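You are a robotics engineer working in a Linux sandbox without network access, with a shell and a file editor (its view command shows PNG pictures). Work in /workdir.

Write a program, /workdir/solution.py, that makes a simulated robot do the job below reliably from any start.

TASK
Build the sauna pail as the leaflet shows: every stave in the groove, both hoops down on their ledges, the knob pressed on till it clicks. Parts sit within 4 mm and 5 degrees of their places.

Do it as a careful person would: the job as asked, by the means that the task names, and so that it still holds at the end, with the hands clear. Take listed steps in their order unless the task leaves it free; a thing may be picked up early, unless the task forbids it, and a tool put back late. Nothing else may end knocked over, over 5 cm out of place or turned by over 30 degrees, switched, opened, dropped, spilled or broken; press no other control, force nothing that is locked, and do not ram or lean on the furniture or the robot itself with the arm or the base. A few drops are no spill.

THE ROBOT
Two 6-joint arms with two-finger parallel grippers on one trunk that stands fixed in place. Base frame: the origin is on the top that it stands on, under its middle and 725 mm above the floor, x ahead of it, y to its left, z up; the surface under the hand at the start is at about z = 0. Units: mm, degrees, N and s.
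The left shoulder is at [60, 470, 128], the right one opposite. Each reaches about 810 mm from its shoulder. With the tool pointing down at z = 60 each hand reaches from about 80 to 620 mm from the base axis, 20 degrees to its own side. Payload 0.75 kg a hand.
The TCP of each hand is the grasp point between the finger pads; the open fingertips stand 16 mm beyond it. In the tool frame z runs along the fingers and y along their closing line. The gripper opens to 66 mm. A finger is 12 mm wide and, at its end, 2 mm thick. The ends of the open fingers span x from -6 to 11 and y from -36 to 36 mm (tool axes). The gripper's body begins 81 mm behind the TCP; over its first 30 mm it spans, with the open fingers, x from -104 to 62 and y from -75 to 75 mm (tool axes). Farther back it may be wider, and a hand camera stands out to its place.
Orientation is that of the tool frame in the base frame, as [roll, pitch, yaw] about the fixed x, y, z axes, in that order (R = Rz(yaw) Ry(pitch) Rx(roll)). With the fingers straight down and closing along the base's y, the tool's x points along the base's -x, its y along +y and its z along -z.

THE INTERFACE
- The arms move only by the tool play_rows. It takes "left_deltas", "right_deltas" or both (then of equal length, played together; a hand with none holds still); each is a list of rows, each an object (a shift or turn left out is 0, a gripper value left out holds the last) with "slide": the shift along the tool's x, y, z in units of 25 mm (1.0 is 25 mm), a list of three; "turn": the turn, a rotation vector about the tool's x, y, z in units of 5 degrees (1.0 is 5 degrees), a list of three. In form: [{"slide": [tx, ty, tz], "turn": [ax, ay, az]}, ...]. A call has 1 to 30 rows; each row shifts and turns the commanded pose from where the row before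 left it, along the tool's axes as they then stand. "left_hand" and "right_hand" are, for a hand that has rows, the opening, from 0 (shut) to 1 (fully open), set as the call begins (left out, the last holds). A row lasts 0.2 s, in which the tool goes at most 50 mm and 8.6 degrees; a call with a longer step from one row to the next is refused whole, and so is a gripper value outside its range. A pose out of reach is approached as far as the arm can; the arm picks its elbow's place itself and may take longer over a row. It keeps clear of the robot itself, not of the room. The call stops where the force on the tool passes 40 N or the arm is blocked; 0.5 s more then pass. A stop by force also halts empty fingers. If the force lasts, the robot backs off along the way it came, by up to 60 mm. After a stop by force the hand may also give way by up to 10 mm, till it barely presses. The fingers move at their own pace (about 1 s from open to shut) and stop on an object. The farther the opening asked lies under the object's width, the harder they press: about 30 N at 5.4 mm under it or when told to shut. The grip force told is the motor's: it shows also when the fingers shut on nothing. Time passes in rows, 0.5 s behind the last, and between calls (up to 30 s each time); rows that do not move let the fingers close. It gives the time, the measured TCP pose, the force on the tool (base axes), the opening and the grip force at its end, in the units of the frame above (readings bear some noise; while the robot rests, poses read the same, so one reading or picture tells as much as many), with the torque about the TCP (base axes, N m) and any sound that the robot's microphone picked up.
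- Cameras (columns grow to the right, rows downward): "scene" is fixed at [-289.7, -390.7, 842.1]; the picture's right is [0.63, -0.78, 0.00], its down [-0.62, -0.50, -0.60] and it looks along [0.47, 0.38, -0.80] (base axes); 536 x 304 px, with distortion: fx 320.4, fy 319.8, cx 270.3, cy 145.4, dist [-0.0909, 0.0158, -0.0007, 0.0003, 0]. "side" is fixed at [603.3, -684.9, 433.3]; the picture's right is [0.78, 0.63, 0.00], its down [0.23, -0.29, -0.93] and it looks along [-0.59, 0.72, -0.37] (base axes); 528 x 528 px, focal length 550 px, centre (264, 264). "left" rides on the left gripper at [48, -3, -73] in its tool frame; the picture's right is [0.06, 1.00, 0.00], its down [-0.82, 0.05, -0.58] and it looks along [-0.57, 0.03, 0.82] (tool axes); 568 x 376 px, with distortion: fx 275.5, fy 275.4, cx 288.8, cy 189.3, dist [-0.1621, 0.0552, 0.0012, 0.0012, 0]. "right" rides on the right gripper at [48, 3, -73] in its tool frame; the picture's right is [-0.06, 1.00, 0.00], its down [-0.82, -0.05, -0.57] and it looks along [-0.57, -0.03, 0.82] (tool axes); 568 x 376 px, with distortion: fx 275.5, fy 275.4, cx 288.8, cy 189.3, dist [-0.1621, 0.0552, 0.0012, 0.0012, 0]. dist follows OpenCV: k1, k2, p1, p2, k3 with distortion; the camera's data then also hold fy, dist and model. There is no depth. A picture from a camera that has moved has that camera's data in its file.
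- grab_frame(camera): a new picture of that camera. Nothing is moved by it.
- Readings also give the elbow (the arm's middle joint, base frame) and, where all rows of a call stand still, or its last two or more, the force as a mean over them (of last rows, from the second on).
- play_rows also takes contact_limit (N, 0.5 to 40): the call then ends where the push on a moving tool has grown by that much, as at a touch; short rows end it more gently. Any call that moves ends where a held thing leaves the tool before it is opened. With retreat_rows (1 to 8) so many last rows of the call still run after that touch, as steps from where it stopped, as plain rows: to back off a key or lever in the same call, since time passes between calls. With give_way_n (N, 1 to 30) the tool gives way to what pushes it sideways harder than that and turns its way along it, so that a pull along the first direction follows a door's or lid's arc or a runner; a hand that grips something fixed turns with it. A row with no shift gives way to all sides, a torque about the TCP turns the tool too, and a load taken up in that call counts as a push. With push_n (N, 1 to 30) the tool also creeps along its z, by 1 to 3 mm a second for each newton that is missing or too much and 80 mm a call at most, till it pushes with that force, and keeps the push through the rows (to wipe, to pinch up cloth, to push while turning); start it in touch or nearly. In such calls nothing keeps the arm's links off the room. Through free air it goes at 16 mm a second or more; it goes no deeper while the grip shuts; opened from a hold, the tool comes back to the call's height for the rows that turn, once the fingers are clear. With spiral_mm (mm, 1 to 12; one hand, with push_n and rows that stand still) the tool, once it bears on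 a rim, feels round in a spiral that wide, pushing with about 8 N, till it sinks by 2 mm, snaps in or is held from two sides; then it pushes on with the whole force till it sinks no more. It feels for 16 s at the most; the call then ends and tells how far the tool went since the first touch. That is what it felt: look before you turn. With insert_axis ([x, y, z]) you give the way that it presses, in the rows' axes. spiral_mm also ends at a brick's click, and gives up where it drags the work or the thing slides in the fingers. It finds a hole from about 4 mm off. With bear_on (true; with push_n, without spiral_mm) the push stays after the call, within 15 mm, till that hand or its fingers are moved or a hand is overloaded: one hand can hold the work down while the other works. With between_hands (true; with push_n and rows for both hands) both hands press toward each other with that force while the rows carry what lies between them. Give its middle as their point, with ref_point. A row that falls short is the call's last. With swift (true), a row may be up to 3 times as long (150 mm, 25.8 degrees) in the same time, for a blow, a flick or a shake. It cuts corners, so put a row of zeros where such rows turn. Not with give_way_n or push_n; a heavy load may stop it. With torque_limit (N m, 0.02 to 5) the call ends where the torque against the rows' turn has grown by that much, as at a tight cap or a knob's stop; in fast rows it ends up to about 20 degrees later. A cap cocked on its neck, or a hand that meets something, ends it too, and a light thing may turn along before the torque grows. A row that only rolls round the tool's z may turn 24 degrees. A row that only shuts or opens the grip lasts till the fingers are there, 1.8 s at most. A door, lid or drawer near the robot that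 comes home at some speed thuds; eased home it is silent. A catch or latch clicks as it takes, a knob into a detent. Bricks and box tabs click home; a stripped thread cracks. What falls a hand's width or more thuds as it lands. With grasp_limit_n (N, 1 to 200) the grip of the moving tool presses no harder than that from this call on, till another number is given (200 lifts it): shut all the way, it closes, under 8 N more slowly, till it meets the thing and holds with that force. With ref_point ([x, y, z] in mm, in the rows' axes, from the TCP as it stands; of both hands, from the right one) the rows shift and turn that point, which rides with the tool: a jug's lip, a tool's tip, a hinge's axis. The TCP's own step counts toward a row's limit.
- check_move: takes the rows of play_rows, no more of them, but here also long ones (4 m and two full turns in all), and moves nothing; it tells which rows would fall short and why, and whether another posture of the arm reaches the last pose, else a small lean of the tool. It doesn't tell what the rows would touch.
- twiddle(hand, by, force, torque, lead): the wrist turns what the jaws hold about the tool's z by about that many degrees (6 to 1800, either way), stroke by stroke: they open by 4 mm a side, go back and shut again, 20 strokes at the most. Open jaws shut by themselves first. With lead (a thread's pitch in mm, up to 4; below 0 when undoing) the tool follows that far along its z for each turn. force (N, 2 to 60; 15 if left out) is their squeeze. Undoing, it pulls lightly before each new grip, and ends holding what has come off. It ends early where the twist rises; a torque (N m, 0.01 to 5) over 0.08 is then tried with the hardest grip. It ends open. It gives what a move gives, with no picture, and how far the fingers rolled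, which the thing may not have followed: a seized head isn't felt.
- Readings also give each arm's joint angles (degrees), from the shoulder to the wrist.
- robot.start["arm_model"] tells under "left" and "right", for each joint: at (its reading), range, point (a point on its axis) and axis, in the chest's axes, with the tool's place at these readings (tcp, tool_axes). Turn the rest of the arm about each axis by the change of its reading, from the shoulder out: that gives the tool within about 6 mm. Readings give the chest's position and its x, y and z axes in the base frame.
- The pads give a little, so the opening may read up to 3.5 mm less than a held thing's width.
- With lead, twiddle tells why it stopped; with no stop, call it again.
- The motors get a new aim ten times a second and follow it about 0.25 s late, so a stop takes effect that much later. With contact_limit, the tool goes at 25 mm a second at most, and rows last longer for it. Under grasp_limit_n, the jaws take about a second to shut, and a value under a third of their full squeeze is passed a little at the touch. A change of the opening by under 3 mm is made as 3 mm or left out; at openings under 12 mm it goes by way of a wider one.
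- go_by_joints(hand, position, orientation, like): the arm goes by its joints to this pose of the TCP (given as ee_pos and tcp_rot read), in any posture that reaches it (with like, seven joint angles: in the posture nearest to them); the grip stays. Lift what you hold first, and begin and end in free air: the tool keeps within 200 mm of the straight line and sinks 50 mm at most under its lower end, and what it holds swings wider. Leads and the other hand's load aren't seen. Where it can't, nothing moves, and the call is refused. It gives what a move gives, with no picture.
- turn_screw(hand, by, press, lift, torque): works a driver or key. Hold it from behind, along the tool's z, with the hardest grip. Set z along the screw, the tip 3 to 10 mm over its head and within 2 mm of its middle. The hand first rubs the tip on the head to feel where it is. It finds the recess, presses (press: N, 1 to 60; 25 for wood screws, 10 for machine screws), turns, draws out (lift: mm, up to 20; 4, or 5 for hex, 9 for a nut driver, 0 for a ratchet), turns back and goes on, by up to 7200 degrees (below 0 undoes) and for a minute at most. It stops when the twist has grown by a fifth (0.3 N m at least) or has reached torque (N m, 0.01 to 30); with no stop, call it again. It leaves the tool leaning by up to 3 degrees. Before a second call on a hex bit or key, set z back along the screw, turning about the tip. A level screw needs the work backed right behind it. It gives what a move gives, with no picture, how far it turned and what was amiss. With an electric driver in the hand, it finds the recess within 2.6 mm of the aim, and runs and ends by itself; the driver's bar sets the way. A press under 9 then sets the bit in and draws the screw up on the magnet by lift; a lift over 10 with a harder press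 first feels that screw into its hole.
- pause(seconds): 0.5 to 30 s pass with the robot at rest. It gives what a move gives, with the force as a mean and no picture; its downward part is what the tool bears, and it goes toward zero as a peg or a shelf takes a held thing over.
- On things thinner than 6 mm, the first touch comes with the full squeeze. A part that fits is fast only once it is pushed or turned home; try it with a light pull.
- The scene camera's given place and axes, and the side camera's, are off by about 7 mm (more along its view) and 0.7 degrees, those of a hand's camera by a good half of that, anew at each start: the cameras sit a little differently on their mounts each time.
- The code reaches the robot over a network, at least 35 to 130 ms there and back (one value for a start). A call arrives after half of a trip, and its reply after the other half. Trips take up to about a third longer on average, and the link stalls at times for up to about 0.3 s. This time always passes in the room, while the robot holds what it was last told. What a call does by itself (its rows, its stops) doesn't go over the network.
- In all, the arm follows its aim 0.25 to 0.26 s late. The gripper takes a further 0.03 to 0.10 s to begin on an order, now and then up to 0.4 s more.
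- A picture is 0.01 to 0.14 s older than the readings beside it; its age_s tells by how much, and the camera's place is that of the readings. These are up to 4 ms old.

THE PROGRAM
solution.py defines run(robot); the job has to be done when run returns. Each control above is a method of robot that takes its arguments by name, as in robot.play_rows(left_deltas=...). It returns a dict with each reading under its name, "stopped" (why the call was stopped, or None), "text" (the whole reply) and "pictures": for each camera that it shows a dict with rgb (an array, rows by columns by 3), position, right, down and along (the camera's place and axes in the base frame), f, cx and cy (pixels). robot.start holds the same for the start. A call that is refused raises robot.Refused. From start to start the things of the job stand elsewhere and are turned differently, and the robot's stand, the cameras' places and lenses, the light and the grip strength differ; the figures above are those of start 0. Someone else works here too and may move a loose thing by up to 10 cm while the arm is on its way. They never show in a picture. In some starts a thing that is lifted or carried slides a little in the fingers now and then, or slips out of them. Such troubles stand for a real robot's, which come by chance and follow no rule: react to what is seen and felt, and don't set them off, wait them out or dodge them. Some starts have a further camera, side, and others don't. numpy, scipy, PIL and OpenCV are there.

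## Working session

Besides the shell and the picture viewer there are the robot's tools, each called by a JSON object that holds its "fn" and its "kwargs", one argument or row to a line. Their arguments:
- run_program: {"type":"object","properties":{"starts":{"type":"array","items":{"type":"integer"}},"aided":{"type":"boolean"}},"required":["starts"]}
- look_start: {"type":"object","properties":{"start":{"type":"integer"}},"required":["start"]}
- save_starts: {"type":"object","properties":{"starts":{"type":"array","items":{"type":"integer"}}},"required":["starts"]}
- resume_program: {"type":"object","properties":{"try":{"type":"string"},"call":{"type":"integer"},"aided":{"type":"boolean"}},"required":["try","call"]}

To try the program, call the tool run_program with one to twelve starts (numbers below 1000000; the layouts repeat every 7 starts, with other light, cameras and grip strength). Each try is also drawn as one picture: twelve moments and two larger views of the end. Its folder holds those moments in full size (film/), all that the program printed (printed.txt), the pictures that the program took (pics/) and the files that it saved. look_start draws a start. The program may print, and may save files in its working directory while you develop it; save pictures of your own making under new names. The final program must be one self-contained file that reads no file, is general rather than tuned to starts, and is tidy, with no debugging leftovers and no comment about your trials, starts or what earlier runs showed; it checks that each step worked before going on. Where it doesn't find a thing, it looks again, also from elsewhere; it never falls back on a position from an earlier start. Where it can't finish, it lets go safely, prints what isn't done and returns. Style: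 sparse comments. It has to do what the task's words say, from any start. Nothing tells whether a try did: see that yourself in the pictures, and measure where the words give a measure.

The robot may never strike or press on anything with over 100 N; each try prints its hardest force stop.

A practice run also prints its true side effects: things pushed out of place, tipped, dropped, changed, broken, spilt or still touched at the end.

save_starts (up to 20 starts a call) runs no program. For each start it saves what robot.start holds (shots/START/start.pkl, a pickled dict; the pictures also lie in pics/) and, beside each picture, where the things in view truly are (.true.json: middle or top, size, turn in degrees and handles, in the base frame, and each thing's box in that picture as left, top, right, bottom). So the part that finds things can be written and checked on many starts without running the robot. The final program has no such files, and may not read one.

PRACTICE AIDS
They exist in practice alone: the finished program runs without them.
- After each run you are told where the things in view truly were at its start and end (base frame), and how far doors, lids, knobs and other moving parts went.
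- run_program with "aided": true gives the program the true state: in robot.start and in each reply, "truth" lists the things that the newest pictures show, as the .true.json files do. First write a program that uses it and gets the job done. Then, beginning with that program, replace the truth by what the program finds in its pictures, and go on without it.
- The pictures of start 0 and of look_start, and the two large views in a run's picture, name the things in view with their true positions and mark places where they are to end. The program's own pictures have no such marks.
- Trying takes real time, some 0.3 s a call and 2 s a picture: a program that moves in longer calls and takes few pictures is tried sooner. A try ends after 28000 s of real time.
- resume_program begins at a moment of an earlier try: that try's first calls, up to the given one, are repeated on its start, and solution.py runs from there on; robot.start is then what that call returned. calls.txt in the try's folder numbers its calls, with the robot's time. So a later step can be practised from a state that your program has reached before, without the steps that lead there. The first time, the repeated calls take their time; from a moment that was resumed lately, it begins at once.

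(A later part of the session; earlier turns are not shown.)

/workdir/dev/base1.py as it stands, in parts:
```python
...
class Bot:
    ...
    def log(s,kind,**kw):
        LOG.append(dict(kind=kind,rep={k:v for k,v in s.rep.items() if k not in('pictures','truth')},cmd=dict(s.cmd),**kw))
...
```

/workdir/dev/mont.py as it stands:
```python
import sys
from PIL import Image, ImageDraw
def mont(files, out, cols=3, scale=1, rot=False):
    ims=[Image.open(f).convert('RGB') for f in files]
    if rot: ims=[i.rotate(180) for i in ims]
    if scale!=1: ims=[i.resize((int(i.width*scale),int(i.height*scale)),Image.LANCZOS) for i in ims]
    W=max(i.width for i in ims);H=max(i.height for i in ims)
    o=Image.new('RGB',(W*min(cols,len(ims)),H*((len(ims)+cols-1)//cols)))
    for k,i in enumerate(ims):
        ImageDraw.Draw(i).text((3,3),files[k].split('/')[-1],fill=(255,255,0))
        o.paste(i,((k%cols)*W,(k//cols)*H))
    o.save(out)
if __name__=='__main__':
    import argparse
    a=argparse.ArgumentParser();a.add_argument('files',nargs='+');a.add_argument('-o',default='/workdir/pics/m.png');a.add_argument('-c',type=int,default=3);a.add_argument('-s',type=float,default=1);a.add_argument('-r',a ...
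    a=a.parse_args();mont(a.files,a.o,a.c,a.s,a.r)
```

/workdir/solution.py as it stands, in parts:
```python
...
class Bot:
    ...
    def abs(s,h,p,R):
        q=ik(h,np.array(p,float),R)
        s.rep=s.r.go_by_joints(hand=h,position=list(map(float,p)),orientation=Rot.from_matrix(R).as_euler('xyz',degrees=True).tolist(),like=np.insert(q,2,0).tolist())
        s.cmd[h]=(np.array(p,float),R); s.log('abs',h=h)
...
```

```bash
mkdir -p /workdir/dev/src; cd /workdir; cat > dev/src/00_head.py <<'EOF'
"""Builds the sauna pail: handle stave, eleven staves, copper hoop, black hoop, knob."""
import pickle  #DBG

import cv2
import numpy as np
from scipy.ndimage import map_coordinates
from scipy.optimize import least_squares
from scipy.spatial.transform import Rotation

np.set_printoptions(precision=2, suppress=True, linewidth=200)  #DBG
LOG = []  #DBG
NOTES = []  #DBG
def note(*a): NOTES.append(' '.join('%.2f' % x if isinstance(x, float) else str(x) for x in a))  #DBG


class Trouble(Exception):
    """A step that did not work."""


# ---------------------------------------------------------------- geometry

UP = np.array([0., 0., 1.])
DOWN = np.diag([-1., 1., -1.])


def vec(*a):
    return np.array(a, float)


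def norm(v):
    return float(np.linalg.norm(v))


def unit(v):
    return v / np.linalg.norm(v, axis=-1, keepdims=True)


def heading(a):
    return vec(np.cos(np.radians(a)), np.sin(np.radians(a)), 0)


def bearing(v):
    return float(np.degrees(np.arctan2(v[1], v[0])))


def wrap(a, period=360.):
    return (a + period / 2) % period - period / 2


def rot_x(a):
    c, s = np.cos(np.radians(a)), np.sin(np.radians(a))
    return np.array([[1, 0, 0], [0, c, -s], [0, s, c]])


def rot_y(a):
    c, s = np.cos(np.radians(a)), np.sin(np.radians(a))
    return np.array([[c, 0, s], [0, 1, 0], [-s, 0, c]])


def rot_z(a):
    c, s = np.cos(np.radians(a)), np.sin(np.radians(a))
    return np.array([[c, -s, 0], [s, c, 0], [0, 0, 1]])


def rot_of(v):
    return cv2.Rodrigues(np.radians(np.asarray(v, float)))[0]


def turn_of(R):
    return np.degrees(Rotation.from_matrix(R).as_rotvec())


class Pose:
    def __init__(self, p=(0, 0, 0), R=np.eye(3)):
        self.p, self.R = np.array(p, float), R

    def __matmul__(self, other):
        return Pose(self(other.p), self.R @ other.R)

    def __call__(self, points):
        return np.asarray(points) @ self.R.T + self.p

    def inv(self):
        return Pose(-self.R.T @ self.p, self.R.T)

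    def shifted(self, d):
        return Pose(self.p + d, self.R)

    def nudged(self, x):
        """Shifted by x[:3] and turned by x[3:], both in its own axes."""
        return self @ Pose(x[:3], rot_of(x[3:6]))

    def towards(self, other, t):
        return Pose(self.p + t * (other.p - self.p), self.R @ rot_of(t * turn_of(self.R.T @ other.R)))

    def gap(self, other):
        return norm(other.p - self.p), norm(turn_of(self.R.T @ other.R))


def standing(x, y, z, yaw):
    return Pose((x, y, z), rot_z(yaw))
EOF
cat > dev/src/10_arm.py <<'EOF'


# ---------------------------------------------------------------- arms

UPPER_ARM, FOREARM, HAND = vec(59.55, 0, 300), 300., 199.8
JOINT_LOW = vec(-60, -100, 26, -170, 5, -171)
JOINT_HIGH = vec(76.0, 66, 174, 170, 122, 171)  # farther in, the waist meets the robot's body
FULL_OPEN = 66.


class Arm:
    """One arm. Poses are true ones: the joint readings plus the calibrated offsets."""

    def __init__(self, robot, name):
        self.robot, self.name = robot, name
        self.side = 1 if name == 'left' else -1
        start = robot.start
        self.shoulder = vec(*start['arm_model'][name]['point'][1]) + vec(*start['chest position'])
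        self.offsets = np.zeros(6)
        self.opening = FULL_OPEN
        self.read(start)
        self.command = self.reading
        self.stated_mount = self.reading.inv() @ picture_pose(start['pictures'][name])
        self.mount = self.stated_mount

    def forward(self, q, jacobian=False):
        s = -self.side
        waist = rot_z(s * q[0])
        elbow = self.shoulder + waist @ rot_y(q[1]) @ UPPER_ARM
        fore = waist @ rot_y(q[1] + q[2])
        wrist = elbow + FOREARM * fore[:, 2]
        hand = fore @ rot_z(s * q[3]) @ rot_y(q[4])
        pose = Pose(wrist + HAND * hand[:, 2], hand @ rot_z(s * q[5]))
        if not jacobian:
            return pose
        axes = np.array([s * UP, waist[:, 1], waist[:, 1], s * fore[:, 2], hand[:, 1], s * hand[:, 2]])
        levers = pose.p - np.array([self.shoulder, self.shoulder, elbow, wrist, wrist, wrist])
        return pose, np.vstack([np.radians(np.cross(axes, levers)).T, axes.T])

    def inverse(self, pose):
        s = -self.side
        w = pose.p - HAND * pose.R[:, 2] - self.shoulder
        upper, lean = norm(UPPER_ARM), np.degrees(np.arctan2(UPPER_ARM[0], UPPER_ARM[2]))
        bend = np.arccos(np.clip((w @ w - upper ** 2 - FOREARM ** 2) / (2 * upper * FOREARM), -1, 1))
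        shoulder = np.degrees(np.arctan2(norm(w[:2]), w[2])
                              - np.arctan2(FOREARM * np.sin(bend), upper + FOREARM * np.cos(bend))) - lean
        elbow = np.degrees(bend) + lean
        M = (rot_z(bearing(w)) @ rot_y(shoulder + elbow)).T @ pose.R
        return vec(s * bearing(w), shoulder, elbow, s * bearing(M[:2, 2]),
                   np.degrees(np.arccos(np.clip(M[2, 2], -1, 1))), s * bearing((-M[2, 0], M[2, 1])))

    def joints_for(self, pose):
        return self.inverse(pose) - self.offsets

    def slack(self, pose):
        """Degrees left to the nearest joint limit; below 0 where the pose is out of reach."""
        q = self.joints_for(pose)
        return float(min((q - JOINT_LOW).min(), (JOINT_HIGH - q).min()))

    @property
    def pose(self):
        return self.forward(self.q + self.offsets)

    def read(self, reply):
        key = self.name + '_'
        self.reply = reply
        self.reading = Pose(reply[key + 'ee_pos'],
                            Rotation.from_euler('xyz', reply[key + 'tcp_rot'], degrees=True).as_matrix())
        self.width = reply[key + 'width']
        q = vec(*reply[key + 'joint angles'])[[0, 1, 3, 4, 5, 6]]
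        pose, J = self.forward(q, True)
        miss = np.r_[self.reading.p - pose.p, turn_of(self.reading.R @ pose.R.T), np.zeros(6)]
        weight = np.r_[[.5] * 3, [1.] * 9]
        self.q = q + np.linalg.lstsq(np.vstack([J, np.eye(6)]) * weight[:, None], miss * weight, rcond=None)[0]

    @staticmethod
    def lags(q):
        """How far friction and weight leave each joint from its command, moving up and moving down in angle."""
        load = np.sin(np.radians(q[1] + 11))
        return vec(-.14, .55 * load - .1, .15, -.1, -.28, -.18), vec(.15, 1.4 * load + 1.55, .8, .11, .05, .17)

    def commands_for(self, path):
        """Commanded poses that make the joints follow the path in spite of their friction."""
        held = self.inverse(self.command)
        rising, falling = self.lags(self.q)
        lag = np.clip(self.q - held, rising - .3, falling + .3)
        at, commands = self.q, []
        for i, q in enumerate(path):
            step = q - at
            rising, falling = self.lags(q)
            lag = np.where(step > .04, rising, np.where(step < -.04, falling, lag))
            if i == 0 and abs(at - lag - held).max() > .8:
                commands.append(at - lag)
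            at = np.where(abs(step) > .04, q, at)
            commands.append(at - lag)
        return [self.forward(np.minimum(q, JOINT_HIGH + .5)) for q in commands]

    def rows_to(self, commands):
        rows, last = [], self.command
        for goal in commands:
            shift, turn = last.gap(goal)
            parts, begin = int(max(shift / 48, turn / 8.3)) + 1, last
            for i in range(1, parts + 1):
                step = begin.towards(goal, i / parts)
                delta = last.inv() @ step
                rows.append(({'slide': (delta.p / 25).tolist(), 'turn': (turn_of(delta.R) / 5).tolist()}, step))
                last = step
        return rows

    def take(self, reply, command):
        """Takes in a reply. Returns whether the rows ran to their end."""
        self.read(reply)
        short = any(line.startswith(self.name + ' hand out of reach') for line in reply['text'].split('\n'))
        done = not (reply['stopped'] or short)
        self.command = command if done else self.reading
        LOG.append(dict(kind='move', h=self.name, q=self.q, rep={k: v for k, v in reply.items() if k not in ('pictures', 'truth')}, cmd=(command.p, command.R)))  #DBG
        if not done: note('   !!', self.name, [l for l in reply['text'].split('\n') if 'stopped' in l or 'reach' in l])  #DBG
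        return done

    def send(self, commands, rest=1, opening=None, **options):
        rows = self.rows_to(commands + [commands[-1]] * rest)
        if opening is not None:
            self.opening = opening
        options[self.name + '_hand'] = self.opening / FULL_OPEN
        for i in range(0, len(rows), 30):
            part = rows[i:i + 30]
            reply = self.robot.play_rows(**{self.name + '_deltas': [row for row, _ in part]}, **options)
            if not self.take(reply, part[-1][1]):
                return False
        return True

    def line_path(self, goals, step):
        last, path = self.pose, []
        for goal in goals:
            shift, turn = last.gap(goal)
            n = int(max(shift / step, turn / min(7., step / 2))) + 1
            path += [self.joints_for(last.towards(goal, i / n)) for i in range(1, n + 1)]
            last = goal
        return path

    def line(self, *goals, step=20., **options):
        """Straight through the goals."""
        return self.send(self.commands_for(self.line_path(goals, step)), **options)

    def swing(self, *goals, step=35., **options):
        """Through the goals by the joints, for long turns."""
        last, path = self.q, []
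        for goal in goals:
            q = self.joints_for(goal)
            samples = [self.forward(last + t * (q - last)) for t in np.linspace(0, 1, 9)]
            shift, turn = np.max([a.gap(b) for a, b in zip(samples, samples[1:])], axis=0) * 8
            n = int(max(shift / step, turn / 7.5)) + 1
            path += [last + (q - last) * i / n for i in range(1, n + 1)]
            last = q
        return self.send(self.commands_for(path), **options)

    def grip(self, opening, rest=5, **options):
        self.send([self.command], rest=rest, opening=opening, **options)
        return self.width

    def settle(self, goal, point=(0, 0, 0), within=.5, turn=.7, tries=6):
        """Corrects until the point, given in the tool's frame, is where the goal has it."""
        want = self.joints_for(goal)
        for i in range(tries + 1):
            miss = (goal(point) - self.pose(point)) * vec(1, 1, .4)
            note('     settle', i, goal(point) - self.pose(point), want - self.q)  #DBG
            if i == tries or (norm(miss) < within and self.pose.gap(goal)[1] < turn):
                return norm(miss)
            held, step = self.inverse(self.command), want - self.q
            rising, falling = self.lags(self.q)
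            loose = np.where(step > 0, self.q - held - rising, falling - self.q + held)
            extra = np.sign(step) * np.where(loose > .25, loose - .15, .02)
            self.send([self.forward(held + np.where(abs(step) > .04, step + extra, 0))])

    def look(self):
        picture = self.robot.grab_frame(camera=self.name)['pictures'][self.name]
        view = View(picture)
        view.arm, view.width = self, self.width
        view.q = self.inverse(view.pose @ self.stated_mount.inv())
        view.pose = self.forward(view.q + self.offsets) @ self.mount
        LOG.append(dict(kind='pic', h=self.name, pic=picture, q=view.q, width=self.width, pose=(view.pose.p, view.pose.R), off=self.offsets, mount=(self.mount.p, self.mount.R), smount=(self.stated_mount.p, self.stated_mount.R), n=len(NOTES)))  #DBG
        note('   pic', len(LOG) - 1, self.name)  #DBG
        return view
EOF
cat > dev/src/20_view.py <<'EOF'


# ---------------------------------------------------------------- pictures

def picture_pose(picture):
    axes = np.array([picture['right'], picture['down'], picture['along']], float).T
    return Pose(picture['position'], Rotation.from_matrix(axes).as_matrix())


def sample(image, uv):
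    return map_coordinates(image, [uv[..., 1], uv[..., 0]], order=1, mode='nearest')


class View:
    def __init__(self, picture):
        self.rgb = np.asarray(picture['rgb'], np.float32)
        self.pose = picture_pose(picture)
        self.focal = vec(picture['f'], picture.get('fy', picture['f']))
        self.middle = vec(picture['cx'], picture['cy'])
        self.dist = vec(*picture.get('dist', [0] * 5))
        self.size = vec(self.rgb.shape[1], self.rgb.shape[0])
        self.smooth = cv2.GaussianBlur(self.rgb, (0, 0), .7)
        self.arm = None

    def project(self, points, pose=None):
        pose = pose or self.pose
        c = (np.asarray(points) - pose.p) @ pose.R
        z = np.maximum(c[..., 2], 1.)
        x, y = c[..., 0] / z, c[..., 1] / z
        r = np.minimum(x * x + y * y, 3.)
        k1, k2, p1, p2, k3 = self.dist
        d = 1 + r * (k1 + r * (k2 + r * k3))
        return self.middle + self.focal * np.stack([x * d + 2 * p1 * x * y + p2 * (r + 2 * x * x),
                                                    y * d + p1 * (r + 2 * y * y) + 2 * p2 * x * y], -1)

    def inside(self, uv, margin=3):
        return np.all((uv > margin) & (uv < self.size - 1 - margin), axis=-1)

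    def colours(self, uv):
        return np.stack([sample(self.smooth[..., k], uv) for k in range(3)], -1)
EOF
cat > dev/build.py <<'EOF'
import sys,glob,re
final='final' in sys.argv
extra=[a for a in sys.argv[1:] if a.endswith('.py')]
files=[f for f in sorted(glob.glob('/workdir/dev/src/*.py')) if not (extra and f.endswith('90_run.py'))]
s=''.join(open(f).read() for f in files)
open('/workdir/dev/lib.py','w').write(s)
s+=''.join(open(f).read() for f in extra)
if final:
    s=''.join(l for l in s.splitlines(True) if not l.rstrip().endswith('#DBG'))
    s=re.sub(r'\n{4,}','\n\n\n',s)
else:
    s+='''

_run = run
def run(robot):
    import traceback
    try:
        _run(robot)
    except Exception:
        traceback.print_exc(); note(traceback.format_exc())
    finally:
        pickle.dump(LOG, open('log.pkl', 'wb')); open('notes.txt', 'w').write('\\n'.join(NOTES) + '\\n')
'''
open('/workdir/solution.py','w').write(s)
EOF
cat > dev/x1.py <<'EOF'

def things(robot,name):
    t=robot.start['truth']; t=t['things'] if isinstance(t,dict) else t
    return [x for x in t if x['name']==name]
def aim(cam,target,roll,arm):
    z=unit(np.array(target,float)-cam); x=unit(np.cross(z,UP))*-1; y=np.cross(z,x)
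    return Pose(cam,np.c_[x,y,z]@rot_z(roll))@arm.mount.inv()
def run(robot):
    L,R=Arm(robot,'left'),Arm(robot,'right')
    L.offsets=vec(-.89,.86,-.88,-.15,2.91,-7.7); L.mount=L.stated_mount@Pose((0,0,0),rot_of((-.41,.2,.1))); L.mount=L.mount.shifted(L.mount.R@vec(1.2,.1,-3.9))
    R.offsets=vec(-1.84,-.48,.85,3.12,1.61,-.3); R.mount=R.stated_mount.shifted(R.stated_mount.R@vec(-4.6,1,6))
    L.swing(Pose((250,200,290),DOWN)); R.swing(Pose((250,-200,260),DOWN))
    rng=np.random.default_rng(0)
    R.swing(Pose((200,-60,200),DOWN))
    for i in range(14):
        g=Pose((rng.uniform(180,270),rng.uniform(-70,20),rng.uniform(130,170)),rot_z(rng.uniform(-40,40))@DOWN)
        R.swing(g.shifted(vec(0,0,15))); R.line(g,step=8); note('target',g.p); R.settle(g,(0,0,110),within=.3,turn=.5)
        for k in range(2):
            g=g.shifted(rng.uniform(-2,2,3)*[1,1,0]); note('small'); R.settle(g,(0,0,110),within=.3,turn=.5)
    for w in [66,50,30,10,0]: R.grip(w); R.look()
    s=[t for t in things(robot,'stave') if t['centre'][1]<0][0]
    g=Pose((*s['centre'][:2],134),rot_z(s['yaw']+90)@DOWN)
    R.swing(Pose((220,-100,220),DOWN),g.shifted(vec(-60,0,70)),opening=66); R.look()
    R.line(g.shifted(vec(-20,0,40))); R.look()
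    R.line(g.shifted(vec(0,0,30)),opening=36); R.settle(g.shifted(vec(0,0,30))); R.look()
    R.line(g,step=8); R.look(); note('w',R.grip(0)); R.look()
    R.line(g.shifted(vec(0,0,40)),step=8); R.look(); R.line(g.shifted(vec(0,0,130))); R.look()
    c=vec(230,-110,215)
    R.line(Pose((230,-110,264),DOWN)); R.line(Pose(c,DOWN)); R.look()
    def see(z,d,el):
        t=vec(c[0],c[1],z); cam=t+d*vec(0,np.cos(np.radians(el)),np.sin(np.radians(el)))
        P=[aim(cam,t,r,L) for r in (0,180)]; P=max(P,key=L.slack); note('slack',L.slack(P),P.p,P.R[:,2]); return P
    P=see(150,190,25)
    L.swing(Pose((230,120,290),P.R),P)
    for yaw in [0,45,90,135,170]:
        R.swing(Pose(c,rot_z(-yaw)@DOWN),rest=2); L.look()
    R.swing(Pose(c,DOWN))
    P=see(105,160,25); L.line(P,rest=2)
    for yaw in [0,45,90,135,170]:
        R.swing(Pose(c,rot_z(-yaw)@DOWN),rest=2); L.look()
    R.swing(Pose(c,DOWN))
    for yaw in [0,90]:
        R.swing(Pose(c,rot_x(35)@rot_z(-yaw)@DOWN).shifted(vec(0,-60,-20)),rest=2); L.look()
EOF
python3 dev/build.py dev/x1.py; cd dev; python3 - <<'EOF'
import pickle,types
exec(open('/workdir/solution.py').read())
r=types.SimpleNamespace(start=pickle.load(open('/workdir/shots/0/start.pkl','rb')))
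L=Arm(r,'left'); print(L.pose.p,L.reading.p,L.stated_mount.p)
c=vec(230,-110,215)
for z,d in [(150,190),(105,160)]:
    t=vec(c[0],c[1],z); cam=t+d*vec(0,np.cos(np.radians(25)),np.sin(np.radians(25)))
    for ro in (0,180):
        P=aim(cam,t,ro,L); print(ro,P.p,P.R[:,2],P.R[:,0],L.joints_for(P),L.slack(P))
EOF
```

```text
[286.21  50.57 262.13] [286.2  50.6 262.1] [ 47.38  -3.14 -72.29]
0 [230.28 -14.98 191.27] [-0.   -0.5  -0.87] [ 0.06  0.87 -0.5 ] [ 66.14  12.76  85.48  14.3   54.91 -32.73] 9.860876379658038
180 [229.72 -17.31 196.26] [ 0.   -0.98  0.18] [-0.06  0.18  0.98] [ 59.72  17.88 123.43 147.34  66.77  16.64] 16.28304325503744
0 [230.28 -42.17 133.59] [-0.   -0.5  -0.87] [ 0.06  0.87 -0.5 ] [ 67.55  19.88  86.21  15.13  46.97 -33.57] 8.448623468822447
180 [229.72 -44.5  138.58] [ 0.   -0.98  0.18] [-0.06  0.18  0.98] [ 61.9   29.99 118.11 150.85  71.95  11.76] 14.100703194122282
```

```bash
cd /workdir; python3 - <<'EOF'
s=open('dev/x1.py').read()
i=s.index("    def see(z,d,el)")
s=s[:i]+'''    T=rot_x(65)
    def rp(yaw,d=0): return Pose(vec(230,-48,215)+d*vec(0,.906,-.42),T@rot_z(yaw)@DOWN)
    R.swing(Pose((230,-80,240),DOWN),rp(0))
    L.swing(Pose((243,130,285),DOWN)); L.line(Pose((243,45,265),DOWN),rest=2)
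    for yaw in [0,30,60,90,120,150,170]:
        note(R.slack(rp(yaw)),R.slack(rp(-yaw)))
    for yaw in [0,-30,-60,-90,-120,-150,-180]:
        if R.slack(rp(yaw))>0: R.swing(rp(yaw),rest=2); L.look(); R.look()
    R.swing(rp(-90))
    L.line(Pose((243,110,240),rot_x(-25)@DOWN),rest=2); L.look()
    R.swing(rp(0),rest=2); L.look()
'''
open('dev/x1.py','w').write(s)
EOF
python3 dev/build.py dev/x1.py; python3 - <<'EOF'
import pickle,types
exec(open('/workdir/solution.py').read())
r=types.SimpleNamespace(start=pickle.load(open('/workdir/shots/0/start.pkl','rb')))
R=Arm(r,'right');T=rot_x(65)
for yaw in [0,-60,-90,-180,90]:
    P=Pose(vec(230,-48,215),T@rot_z(yaw)@DOWN); print(yaw,R.joints_for(P),P((-104,0,-113)))
EOF
```

```text
0 [ 54.81  -6.29 122.69  84.62  31.64 -10.27] [ 334.   -150.41  262.76]
-60 [ 54.81  -6.29 122.69  84.62  31.64  49.73] [ 282.   -188.48  181.13]
-90 [ 54.81  -6.29 122.69  84.62  31.64  79.73] [ 230.   -194.37  168.5 ]
-180 [ 54.81  -6.29 122.69  84.62  31.64 169.73] [ 126.   -150.41  262.76]
90 [  54.81   -6.29  122.69   84.62   31.64 -100.27] [ 230.   -106.46  357.01]
```

{"fn": "run_program", "kwargs": {
  "starts": [0],
  "aided": true
}}

```text
start 0: the program ran to its end; ended at 352 s after 333 calls; force stops 0; side effects: sp stave6 is still touched; picture: runs/008_start0/film.png
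truly, at the start (base frame, mm): pail bottom middle [186.0, 13.0, 16.0], turned -77.0 degrees; handle stave middle [258.0, 278.0, 111.0], turned -101.0 degrees; stave middle [249.0, 229.0, 76.0], turned -101.0 degrees; stave middle [239.0, 180.0, 76.0], turned -101.0 degrees; stave middle [199.0, 289.0, 76.0], turned -101.0 degrees; stave middle [190.0, 240.0, 76.0], turned -101.0 degrees; stave middle [180.0, 191.0, 76.0], turned -101.0 degrees; stave middle [247.0, -223.0, 76.0], turned -97.0 degrees; stave middle [241.0, -272.0, 76.0], turned -97.0 degrees; stave middle [235.0, -322.0, 76.0], turned -97.0 degrees; stave middle [188.0, -215.0, 76.0], turned -97.0 degrees; stave middle [182.0, -265.0, 76.0], turned -97.0 degrees; stave middle [175.0, -314.0, 76.0], turned -97.0 degrees; copper hoop middle [38.0, 254.0, 9.0], turned -89.0 degrees; black hoop middle [23.0, -251.0, 9.0], turned -84.0 degrees; grip knob middle [18.0, -95.0, 14.0], turned -94.0 degrees
truly, at the end (base frame, mm): pail bottom middle [186.0, 13.0, 16.0], turned -77.0 degrees; handle stave middle [258.0, 278.0, 111.0], turned -101.0 degrees; stave middle [249.0, 229.0, 76.0], turned -101.0 degrees; stave middle [239.0, 180.0, 76.0], turned -101.0 degrees; stave middle [199.0, 289.0, 76.0], turned -101.0 degrees; stave middle [190.0, 240.0, 76.0], turned -101.0 degrees; stave middle [180.0, 191.0, 76.0], turned -101.0 degrees; stave middle [224.0, 11.0, 191.0], turned -90.0 degrees; stave middle [241.0, -272.0, 76.0], turned -97.0 degrees; stave middle [235.0, -322.0, 76.0], turned -97.0 degrees; stave middle [188.0, -215.0, 76.0], turned -97.0 degrees; stave middle [182.0, -265.0, 76.0], turned -97.0 degrees; stave middle [175.0, -314.0, 76.0], turned -97.0 degrees; copper hoop middle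 [38.0, 254.0, 9.0], turned -89.0 degrees; black hoop middle [23.0, -251.0, 9.0], turned -84.0 degrees; grip knob middle [18.0, -95.0, 14.0], turned -94.0 degrees
```

```bash
cd /workdir; python3 - <<'EOF'
import re,numpy as np
T=open('runs/008_start0/notes.txt').read().split('\n')
seq=[];cur=None
for l in T:
    if l.startswith(('target','small')): cur=[l[:6]];seq.append(cur)
    m=re.match(r'\s+settle (\d) \[(.*?)\]',l)
    if m and cur is not None:
        v=np.array(m[2].split(),float); cur.append('%.1f/%.1f'%(np.hypot(*v[:2]),v[2]))
    if 'pic' in l: cur=None
for s in seq[:24]: print(*s)
print('\n'.join(T[:16])); print([l for l in T if '!!' in l or l.startswith('w ')])
EOF
ls runs/008_start0/pics | grep png | tr '\n' ' '
```

```text
target 4.2/-9.2 0.3/0.3
small 2.0/0.3 2.4/-1.8 1.6/-2.9 1.2/-0.2 0.3/-1.2 0.6/-1.3 1.1/-1.2
small 1.1/-1.2 1.0/-1.2 0.7/-1.3 0.6/-1.0 1.3/-0.8 1.3/-0.6 1.0/0.7
target 2.8/-8.0 1.1/0.2 0.8/-1.8 1.8/-0.8 1.4/-3.8 1.6/-3.8 3.3/-1.7
small 4.9/-1.7 0.6/-1.2 1.3/-1.5 2.1/-5.4 1.7/-4.0 2.6/-0.4 1.2/0.6
small 0.8/0.6 1.8/-2.0 0.6/-2.3 1.7/-4.0 2.5/-2.1 1.8/-1.2 0.4/0.5
target 2.3/-8.7 1.4/0.7 1.1/1.7 2.0/-3.3 0.9/-3.7 0.9/-3.5 3.3/-1.0
small 2.8/-1.0 1.6/-0.1 2.0/-1.2 2.5/-0.2 2.1/-1.6 0.8/-1.8 1.2/-1.7
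small 1.5/-1.7 1.5/-1.9 0.6/-1.8 1.3/-1.6 1.7/-0.6 1.0/1.4 2.2/-1.2
target 4.5/-9.5 1.3/0.8 0.7/1.4 2.2/-4.3 1.2/-4.7 1.4/-3.9 0.6/-1.4
small 1.1/-1.4 2.3/-4.0 1.5/-3.8 2.2/-2.4 2.6/-1.9 1.3/-0.4 2.9/-2.0
small 3.7/-2.0 0.6/-5.7 0.8/-1.4 1.3/-0.2 1.0/-4.4 0.9/-4.4 0.9/-4.1
target 3.4/-8.8 0.2/0.5
small 1.4/0.5 0.9/1.6 1.1/-3.0 2.1/-3.4 3.7/-3.0 1.1/-1.4 1.2/1.6
small 0.6/1.6 0.6/-2.7 1.9/1.1 1.8/-1.1 0.9/-2.6 2.8/-1.9 2.2/-1.6
target 3.4/-8.2 0.9/0.1 1.4/2.8 2.5/-5.1 1.6/-5.2 1.2/-4.3 0.7/-0.4
small 2.1/-0.4 1.2/-2.3 1.9/-1.9 0.6/-2.0 1.0/-2.1 1.2/-1.2 1.0/0.8
small 2.2/0.8 1.7/-3.8 1.6/-3.3 0.1/-2.4 0.7/-1.4 0.9/-0.7 3.5/-2.8
target 3.8/-7.6 1.0/-0.5 1.0/-0.1 1.3/1.0 1.9/-2.9 2.2/-3.2 0.5/-2.9
small 0.6/-2.9 2.0/-2.9 0.9/0.7 3.6/-1.4 0.6/-1.7 1.4/-1.8 0.4/-1.6
small 1.8/-1.6 0.9/-1.6 0.7/-0.7 0.4/0.8 1.7/-2.6 2.9/-3.3 2.3/-3.3
target 3.4/-8.2 1.1/-0.3 2.3/2.6 0.4/-4.7 3.1/-4.9 1.4/-4.7 0.6/-0.9
small 0.8/-0.9 2.2/-2.3 0.6/-3.7 0.8/-4.2 2.7/-3.4 1.4/2.7 1.7/0.3
small 3.1/0.3 0.2/-1.1 2.1/-4.7 1.8/-7.8 3.1/-5.3 1.0/1.6 1.4/-3.8
target [237.33 -45.72 131.64]
     settle 0 [-3.45 -2.45 -9.22] [-0.05  0.7   0.7   0.49 -0.37 -0.33]
     settle 1 [-0.25  0.12  0.26] [-0.05 -0.12  0.14  0.12 -0.13 -0.33]
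small
     settle 0 [1.   1.77 0.26] [-0.11  0.28 -0.48  0.12  0.1  -0.39]
     settle 1 [ 1.48 -1.89 -1.82] [-0.01 -0.06  0.45 -0.38 -0.28  0.41]
     settle 2 [-1.17 -1.09 -2.89] [-0.02  0.07  0.45  0.16 -0.28  0.12]
     settle 3 [-1.22  0.11 -0.18] [ 0.    0.08 -0.09  0.22  0.15 -0.14]
     settle 4 [ 0.07 -0.25 -1.21] [-0.01  0.1   0.08 -0.01 -0.09 -0.18]
     settle 5 [-0.11 -0.56 -1.34] [-0.01  0.08  0.13 -0.01 -0.08 -0.12]
     settle 6 [-0.24 -1.07 -1.25] [-0.01  0.08  0.12 -0.03  0.03 -0.17]
small
     settle 0 [ 0.67 -0.89 -1.25] [-0.1   0.18 -0.04 -0.03  0.09 -0.27]
     settle 1 [ 0.51 -0.86 -1.24] [-0.11  0.18 -0.04  0.01  0.09  0.23]
     settle 2 [-0.66 -0.01 -1.34] [ 0.08  0.17 -0.01 -0.01  0.    0.22]
     settle 3 [-0.6  -0.01 -1.03] [ 0.09  0.09  0.06 -0.03 -0.06 -0.12]
['w 8.80']
000_left.png 000_right.png 000_scene.png 000_side.png 309_right.png 311_right.png 314_right.png 316_right.png 318_right.png 320_right.png 322_right.png 331_right.png 333_right.png 335_right.png 337_right.png 339_right.png 342_right.png 348_left.png 349_right.png 351_left.png 352_right.png 354_left.png 355_right.png 357_left.png 358_right.png 360_left.png 361_right.png 363_left.png 364_right.png 366_left.png 367_right.png 371_left.png 373_left.png 
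```

```bash
cd /workdir; P=runs/008_start0/pics; python3 dev/mont.py -c 3 $P/320_right.png $P/322_right.png $P/331_right.png $P/335_right.png $P/337_right.png $P/342_right.png;  python3 dev/mont.py -c 3 -o pics/m2.png $P/348_left.png $P/354_left.png $P/357_left.png $P/366_left.png $P/371_left.png $P/373_left.png
```

```text
(no output)
```

View /workdir/pics/m.png

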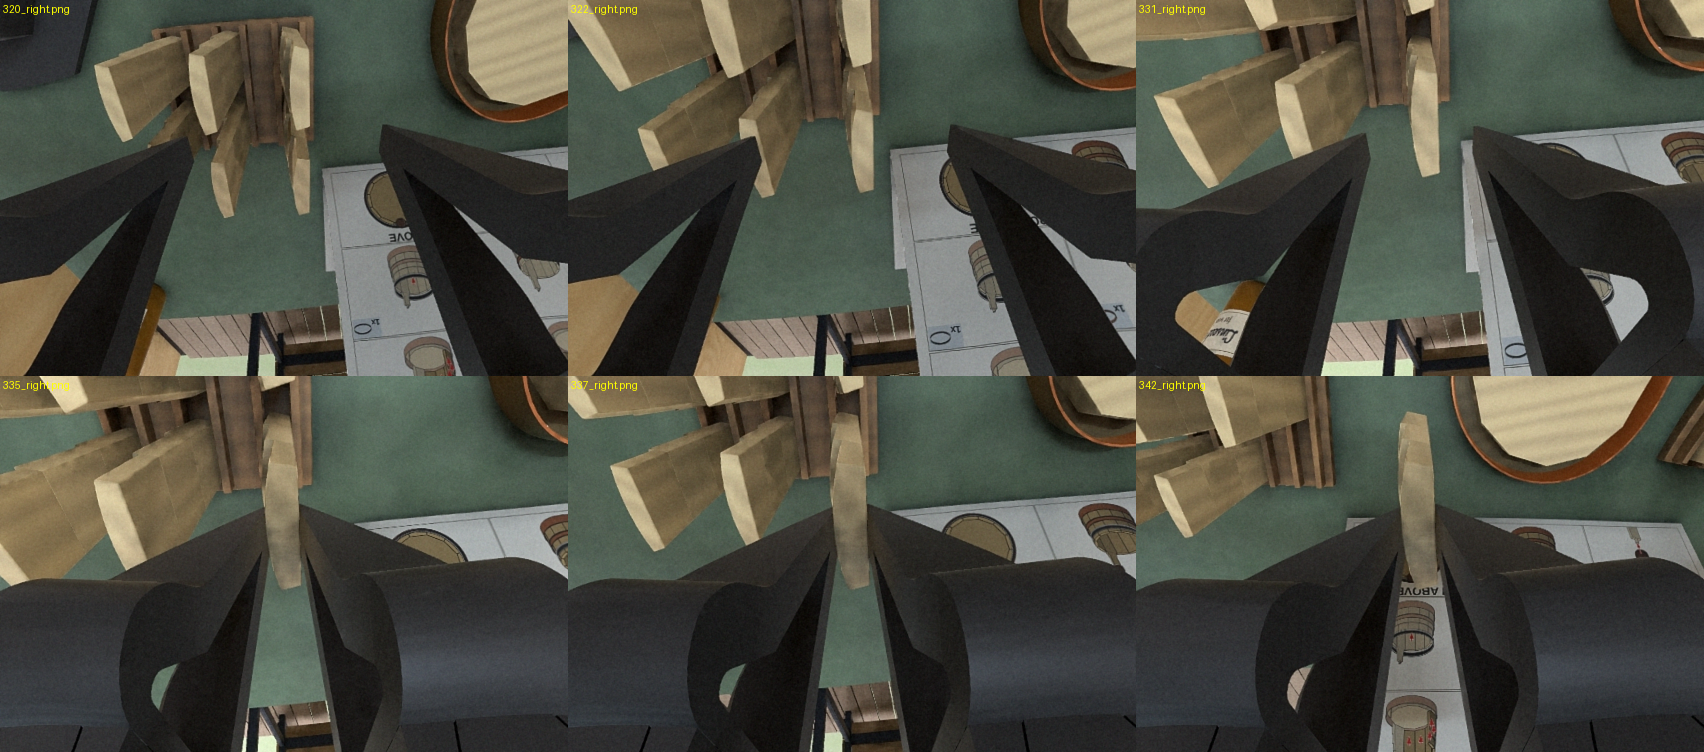

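View /workdir/pics/m2.png

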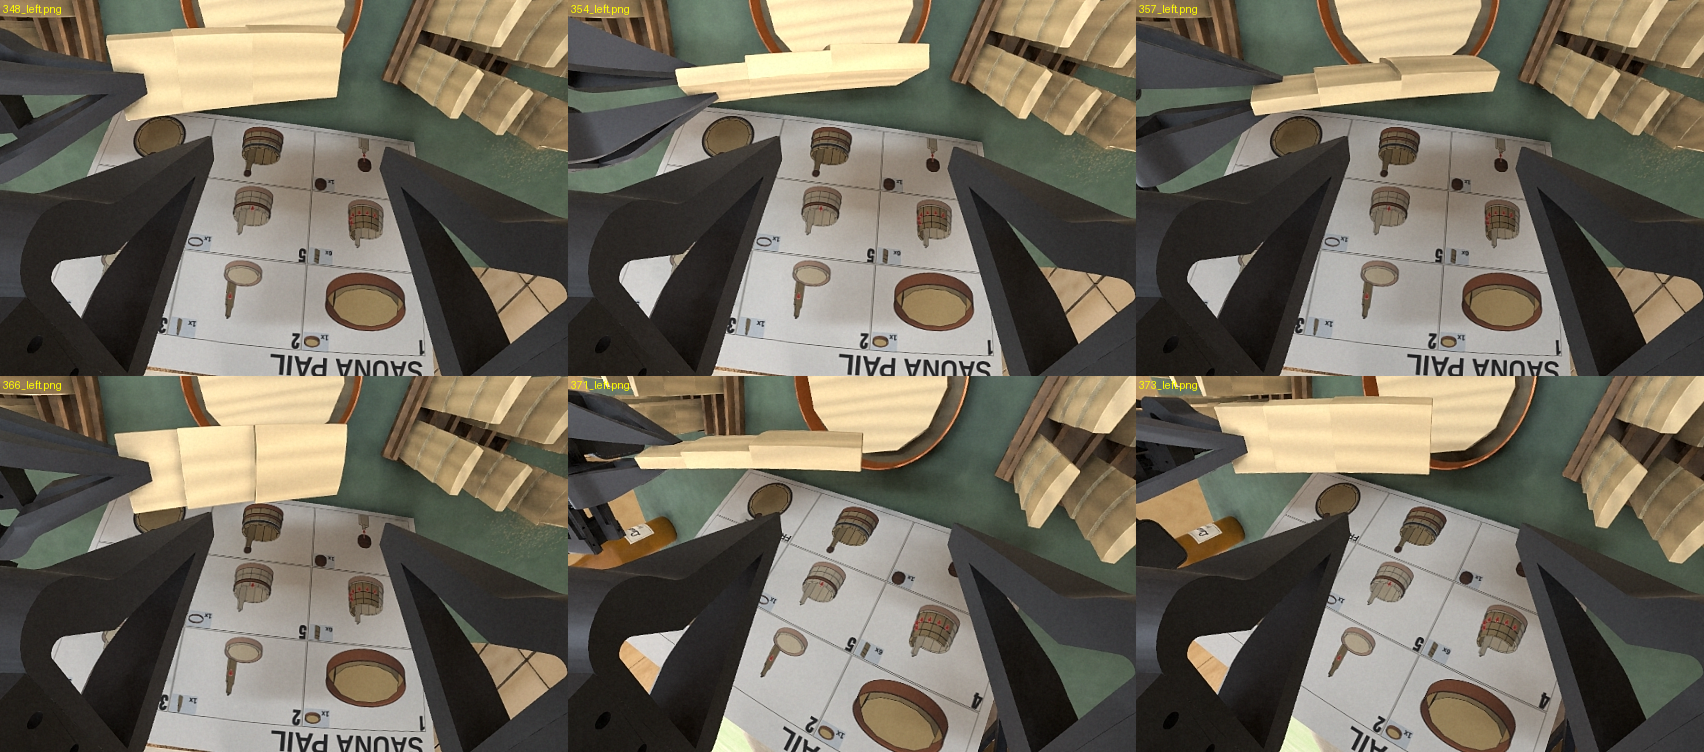

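```bash
cd /workdir; cat > dev/crop.py <<'EOF'
import sys,cv2,numpy as np
def crop(im,x0,y0,x1,y1,s,grid=True,gamma=1):
    c=cv2.resize(im[y0:y1,x0:x1],None,fx=s,fy=s,interpolation=cv2.INTER_CUBIC)
    if gamma!=1: c=(255*(c/255.)**gamma).astype(np.uint8)
    if grid:
        for x in range(-(-x0//20)*20,x1,20): X=int((x-x0+.5)*s); cv2.line(c,(X,0),(X,8),(0,0,255)); cv2.putText(c,str(x),(X-10,20),0,.35,(0,0,255))
        for y in range(-(-y0//20)*20,y1,20): Y=int((y-y0+.5)*s); cv2.line(c,(0,Y),(8,Y),(0,0,255)); cv2.putText(c,str(y),(10,Y+4),0,.35,(0,0,255))
    return c
def stack(ims,cols):
    H=max(i.shape[0] for i in ims);W=max(i.shape[1] for i in ims); o=np.zeros((H*-(-len(ims)//cols),W*cols,3),np.uint8)
    for k,i in enumerate(ims): o[k//cols*H:k//cols*H+i.shape[0],k%cols*W:k%cols*W+i.shape[1]]=i
    return o
EOF
python3 - <<'EOF'
import sys; sys.path.insert(0,'dev')
from crop import *
P='runs/008_start0/pics/%s.png'
ims=[crop(cv2.imread(P%n),*b,3,gamma=2) for n,b in [('348_left',(90,15,375,130)),('357_left',(90,15,375,130)),('366_left',(90,35,375,150)),('371_left',(50,10,335,125)),('360_left',(90,25,375,140)),('373_left',(50,10,335,125))]]
cv2.imwrite('pics/m.png',stack(ims,2))
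EOF
```

```text
(no output)
```

View /workdir/pics/m.png

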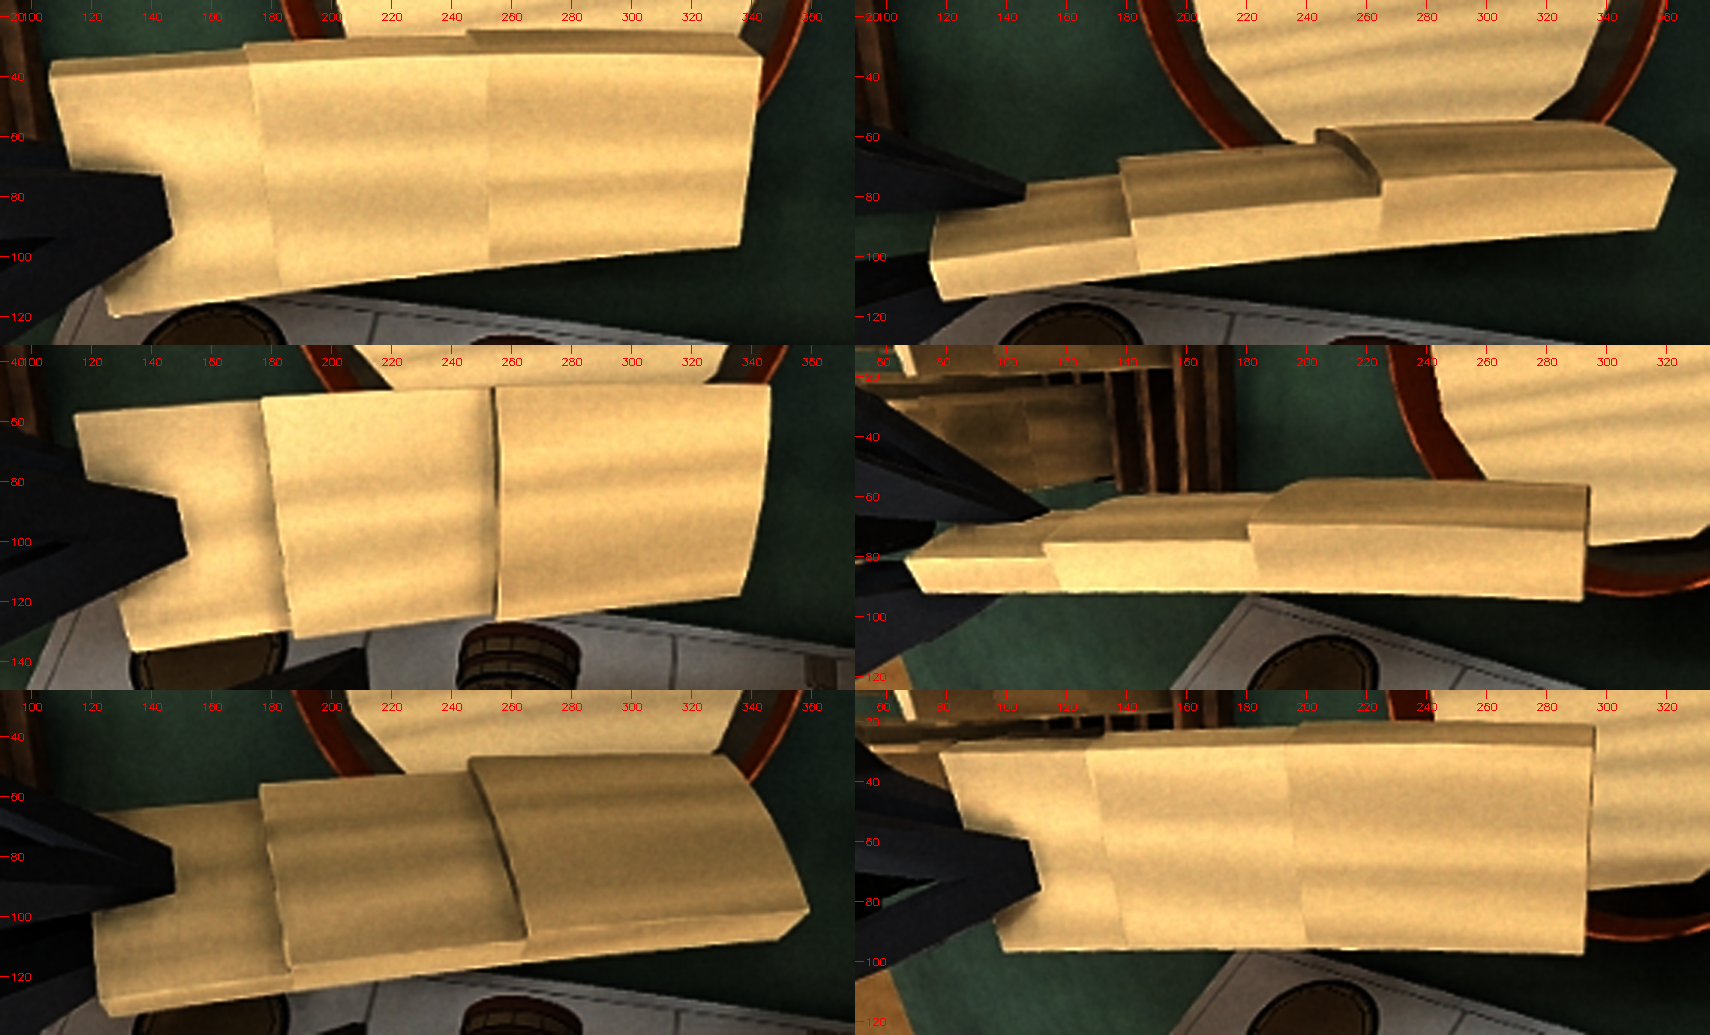

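```bash
cd /workdir; cat > dev/g1.py <<'EOF'
import sys,pickle; sys.path.insert(0,'/workdir/dev')
from lib import *
from crop import *
L=[e for e in pickle.load(open('runs/008_start0/log.pkl','rb')) if e['kind']=='pic' and e['h']=='left']
V=[View(e['pic']) for e in L]
for v,e in zip(V,L): v.pose=Pose(*e['pose'])
# views: 0:348 1:351 2:354 3:357 4:360 5:363 6:366 7:371 8:373
def outline(x,k):
    wi,h1,h2=x[:3]; cx,cy,ap=x[3+3*k:6+3*k]
    t=np.linspace(-1,1,9); arc=np.c_[ap-(ap-cx)*t*t,cy*t]
    return np.r_[[[0,-wi]],arc,[[0,wi]]]
def corner(x,name):
    k={'f':0,'l':0,'m':1,'n':1,'u':2,'t':2}[name[0]]; z={'f':0,'l':x[1],'m':x[1],'n':x[2],'u':x[2],'t':128}[name[0]]
    o=outline(x,k); s=1 if name[2]=='+' else -1
    p={'i':o[-1],'o':o[-2]}[name[1]]*[1,s]
    return np.r_[p,z]
def px(X,Y,col,row,b): return (b[0]+(X-855*col)/3-.5,b[1]+(Y-345*row)/3-.5)
B={0:(0,0,(90,15)),3:(1,0,(90,15)),6:(0,1,(90,35)),7:(1,1,(50,10)),4:(0,2,(90,25)),8:(1,2,(50,10))}
obs={0:{'ti+':(51,76),'to+':(52,61),'ti-':(112,317),'fi+':(763,57),'fi-':(739,245),'fo+':(737,34),'lo+':(467,30),'no+':(244,44)},
3:{'ti+':(943,300),'to+':(930,262),'fi+':(1657,228),'fo+':(1676,168),'lo+':(1381,181),'mo+':(1382,196),'no+':(1131,219),'uo+':(1133,236)},
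6:{'to-':(74,414),'to+':(133,652),'no-':(261,397),'no+':(293,638),'lo-':(495,387),'lo+':(499,620),'fo-':(770,385),'fo+':(741,595)},
7:{'ti+':(924,591),'to+':(904,559),'fi+':(1583,600),'fo+':(1585,530),'lo+':(1249,523),'mo+':(1252,540),'no+':(1043,543),'uo+':(1050,560)},
4:{'to+':(98,992),'ti+':(108,1015),'fo+':(809,910),'fi+':(778,939),'lo+':(528,936),'no+':(291,968),'no-':(260,786),'lo-':(469,760),'fo-':(722,754)},
8:{'ti+':(940,754),'ti-':(1004,951),'fi+':(1595,745),'fi-':(1584,954),'fo+':(1593,727)}}
x0=vec(20,55,97, 12.5,23,15.7, 9.5,22.3,12.5, 6.5,21.5,9.5)
def init(k):
    o=obs[k]; uv=np.array([px(*p,*B[k]) for p in o.values()]); best=None
    for a in range(0,360,45):
      for sg in (1,-1):
        P=np.array([corner(x0,n)*[1,sg,1] for n in o]); T=Pose((230,65,165),rot_x(65)@rot_z(a))
        s=least_squares(lambda y:np.r_[(V[k].project(T.nudged(y)(P))-uv).ravel(),(T.nudged(y).p-T.p)/30],np.zeros(6))
        if best is None or s.cost<best[0]: best=(s.cost,T.nudged(s.x),sg)
    return best,uv
I={k:init(k) for k in obs}
print({k:(round(v[0][0],1),v[0][2]) for k,v in I.items()})
def res(y):
    x=y[:12]; out=[(x-x0)/20]
    for i,k in enumerate(obs):
        (c,T,sg),uv=I[k]; out.append((V[k].project(T.nudged(y[12+6*i:18+6*i])(np.array([corner(x,n)*[1,sg,1] for n in obs[k]])))-uv).ravel())
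    return np.concatenate(out)
s=least_squares(res,np.r_[x0,np.zeros(36)]); print(s.x[:12],np.sqrt(np.mean(s.fun**2)))
x=s.x[:12]; TT={k:I[k][0][1].nudged(s.x[12+6*i:18+6*i]) for i,k in enumerate(obs)}
# edge refinement
def edges(x):
    P=[];T=[];N=[]
    for k,(z0,z1) in enumerate([(0,x[1]),(x[1],x[2]),(x[2],128)]):
        o=outline(x,k); n=len(o); d=unit(np.roll(o,-1,0)-o); nn=np.c_[d[:,1],-d[:,0],np.zeros(n)]
        for i in range(n):
            for t in np.linspace(.15,.85,6): P.append([*o[i],z0+t*(z1-z0)]);T.append(UP);N.append([nn[i-1],nn[i],[(1<i<n-2)*1.,0,0]])
            for z,sg in [(z1,1)]+([(z0,-1)] if k==0 else []):
                if k<2 and sg==1 and not 0<i<n-2: continue
                for t in ([.5] if 0<i<n-2 else [.3,.5,.7] if i<n-1 else np.linspace(.1,.9,8)): P.append([*(o[i]+t*(o[(i+1)%n]-o[i])),z]);T.append([*d[i],0]);N.append([nn[i],UP*sg,[0,0,0]])
    return np.array(P),np.array(T),np.array(N)
for it in range(4):
    M={}
    for k,Tk in TT.items():
        P,T,N=edges(x); c=Tk.inv()(V[k].pose.p); d=unit(c-P); a=(N[:,0]*d).sum(1);b=(N[:,1]*d).sum(1)
        vis=((a>.02)|(b>.02))&((N[:,2,0]==0)|(a*b<0))
        uv=V[k].project(Tk(P)); t=unit(V[k].project(Tk(P+T*.3))-uv); n=np.c_[-t[:,1],t[:,0]]
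        ss=np.arange(-3,3.01,.25); pr=V[k].colours(uv[:,None]+n[:,None]*ss[None,:,None]); g=np.linalg.norm(pr[:,4:]-pr[:,:-4],axis=2); i=g.argmax(1); w=np.maximum(g-.6*g.max(1)[:,None],0); dd=(w*ss[2:-2]).sum(1)/w.sum(1)
        ok=vis&(g.max(1)>18)&(abs(dd)<1.5)&~((P[:,2]>105)&(abs(P[:,1])<15)); M[k]=(ok,uv+n*dd[:,None],n)
    def res(y):
        P=edges(y[:12])[0]
        return np.concatenate([((V[k].project(TT[k].nudged(y[12+6*i:18+6*i])(P))-M[k][1])*M[k][2]).sum(1)[M[k][0]] for i,k in enumerate(TT)]+[(y[:12]-x0)/20])
    s=least_squares(res,np.r_[x,np.zeros(36)],loss='cauchy',f_scale=.3); x=s.x[:12]; TT={k:TT[k].nudged(s.x[12+6*i:18+6*i]) for i,k in enumerate(TT)}; print(x,len(s.fun),np.median(abs(s.fun)))
EOF
python3 dev/g1.py
```

```text
{0: (np.float64(7.7), -1), 3: (np.float64(3.6), -1), 6: (np.float64(5.4), -1), 7: (np.float64(2.7), -1), 4: (np.float64(14.6), -1), 8: (np.float64(0.7), -1)}
[19.8  57.61 97.83 12.02 22.9  15.7   9.15 22.2  12.5   6.52 21.26  9.5 ] 0.38909341509228146
[19.83 57.83 98.08 12.76 23.23 15.78  9.88 22.39 12.45  7.06 21.59 10.59] 384 0.08537866819910539
[19.82 57.81 98.07 12.83 23.21 15.66  9.95 22.38 12.67  7.11 21.6  10.9 ] 420 0.08910617666395043
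[19.82 57.84 98.09 12.78 23.22 15.73  9.91 22.38 12.92  7.08 21.6  11.05] 413 0.0845376401652099
[19.82 57.8  98.09 12.78 23.22 15.66  9.93 22.38 12.91  7.11 21.6  10.3 ] 425 0.08703631255238176
```

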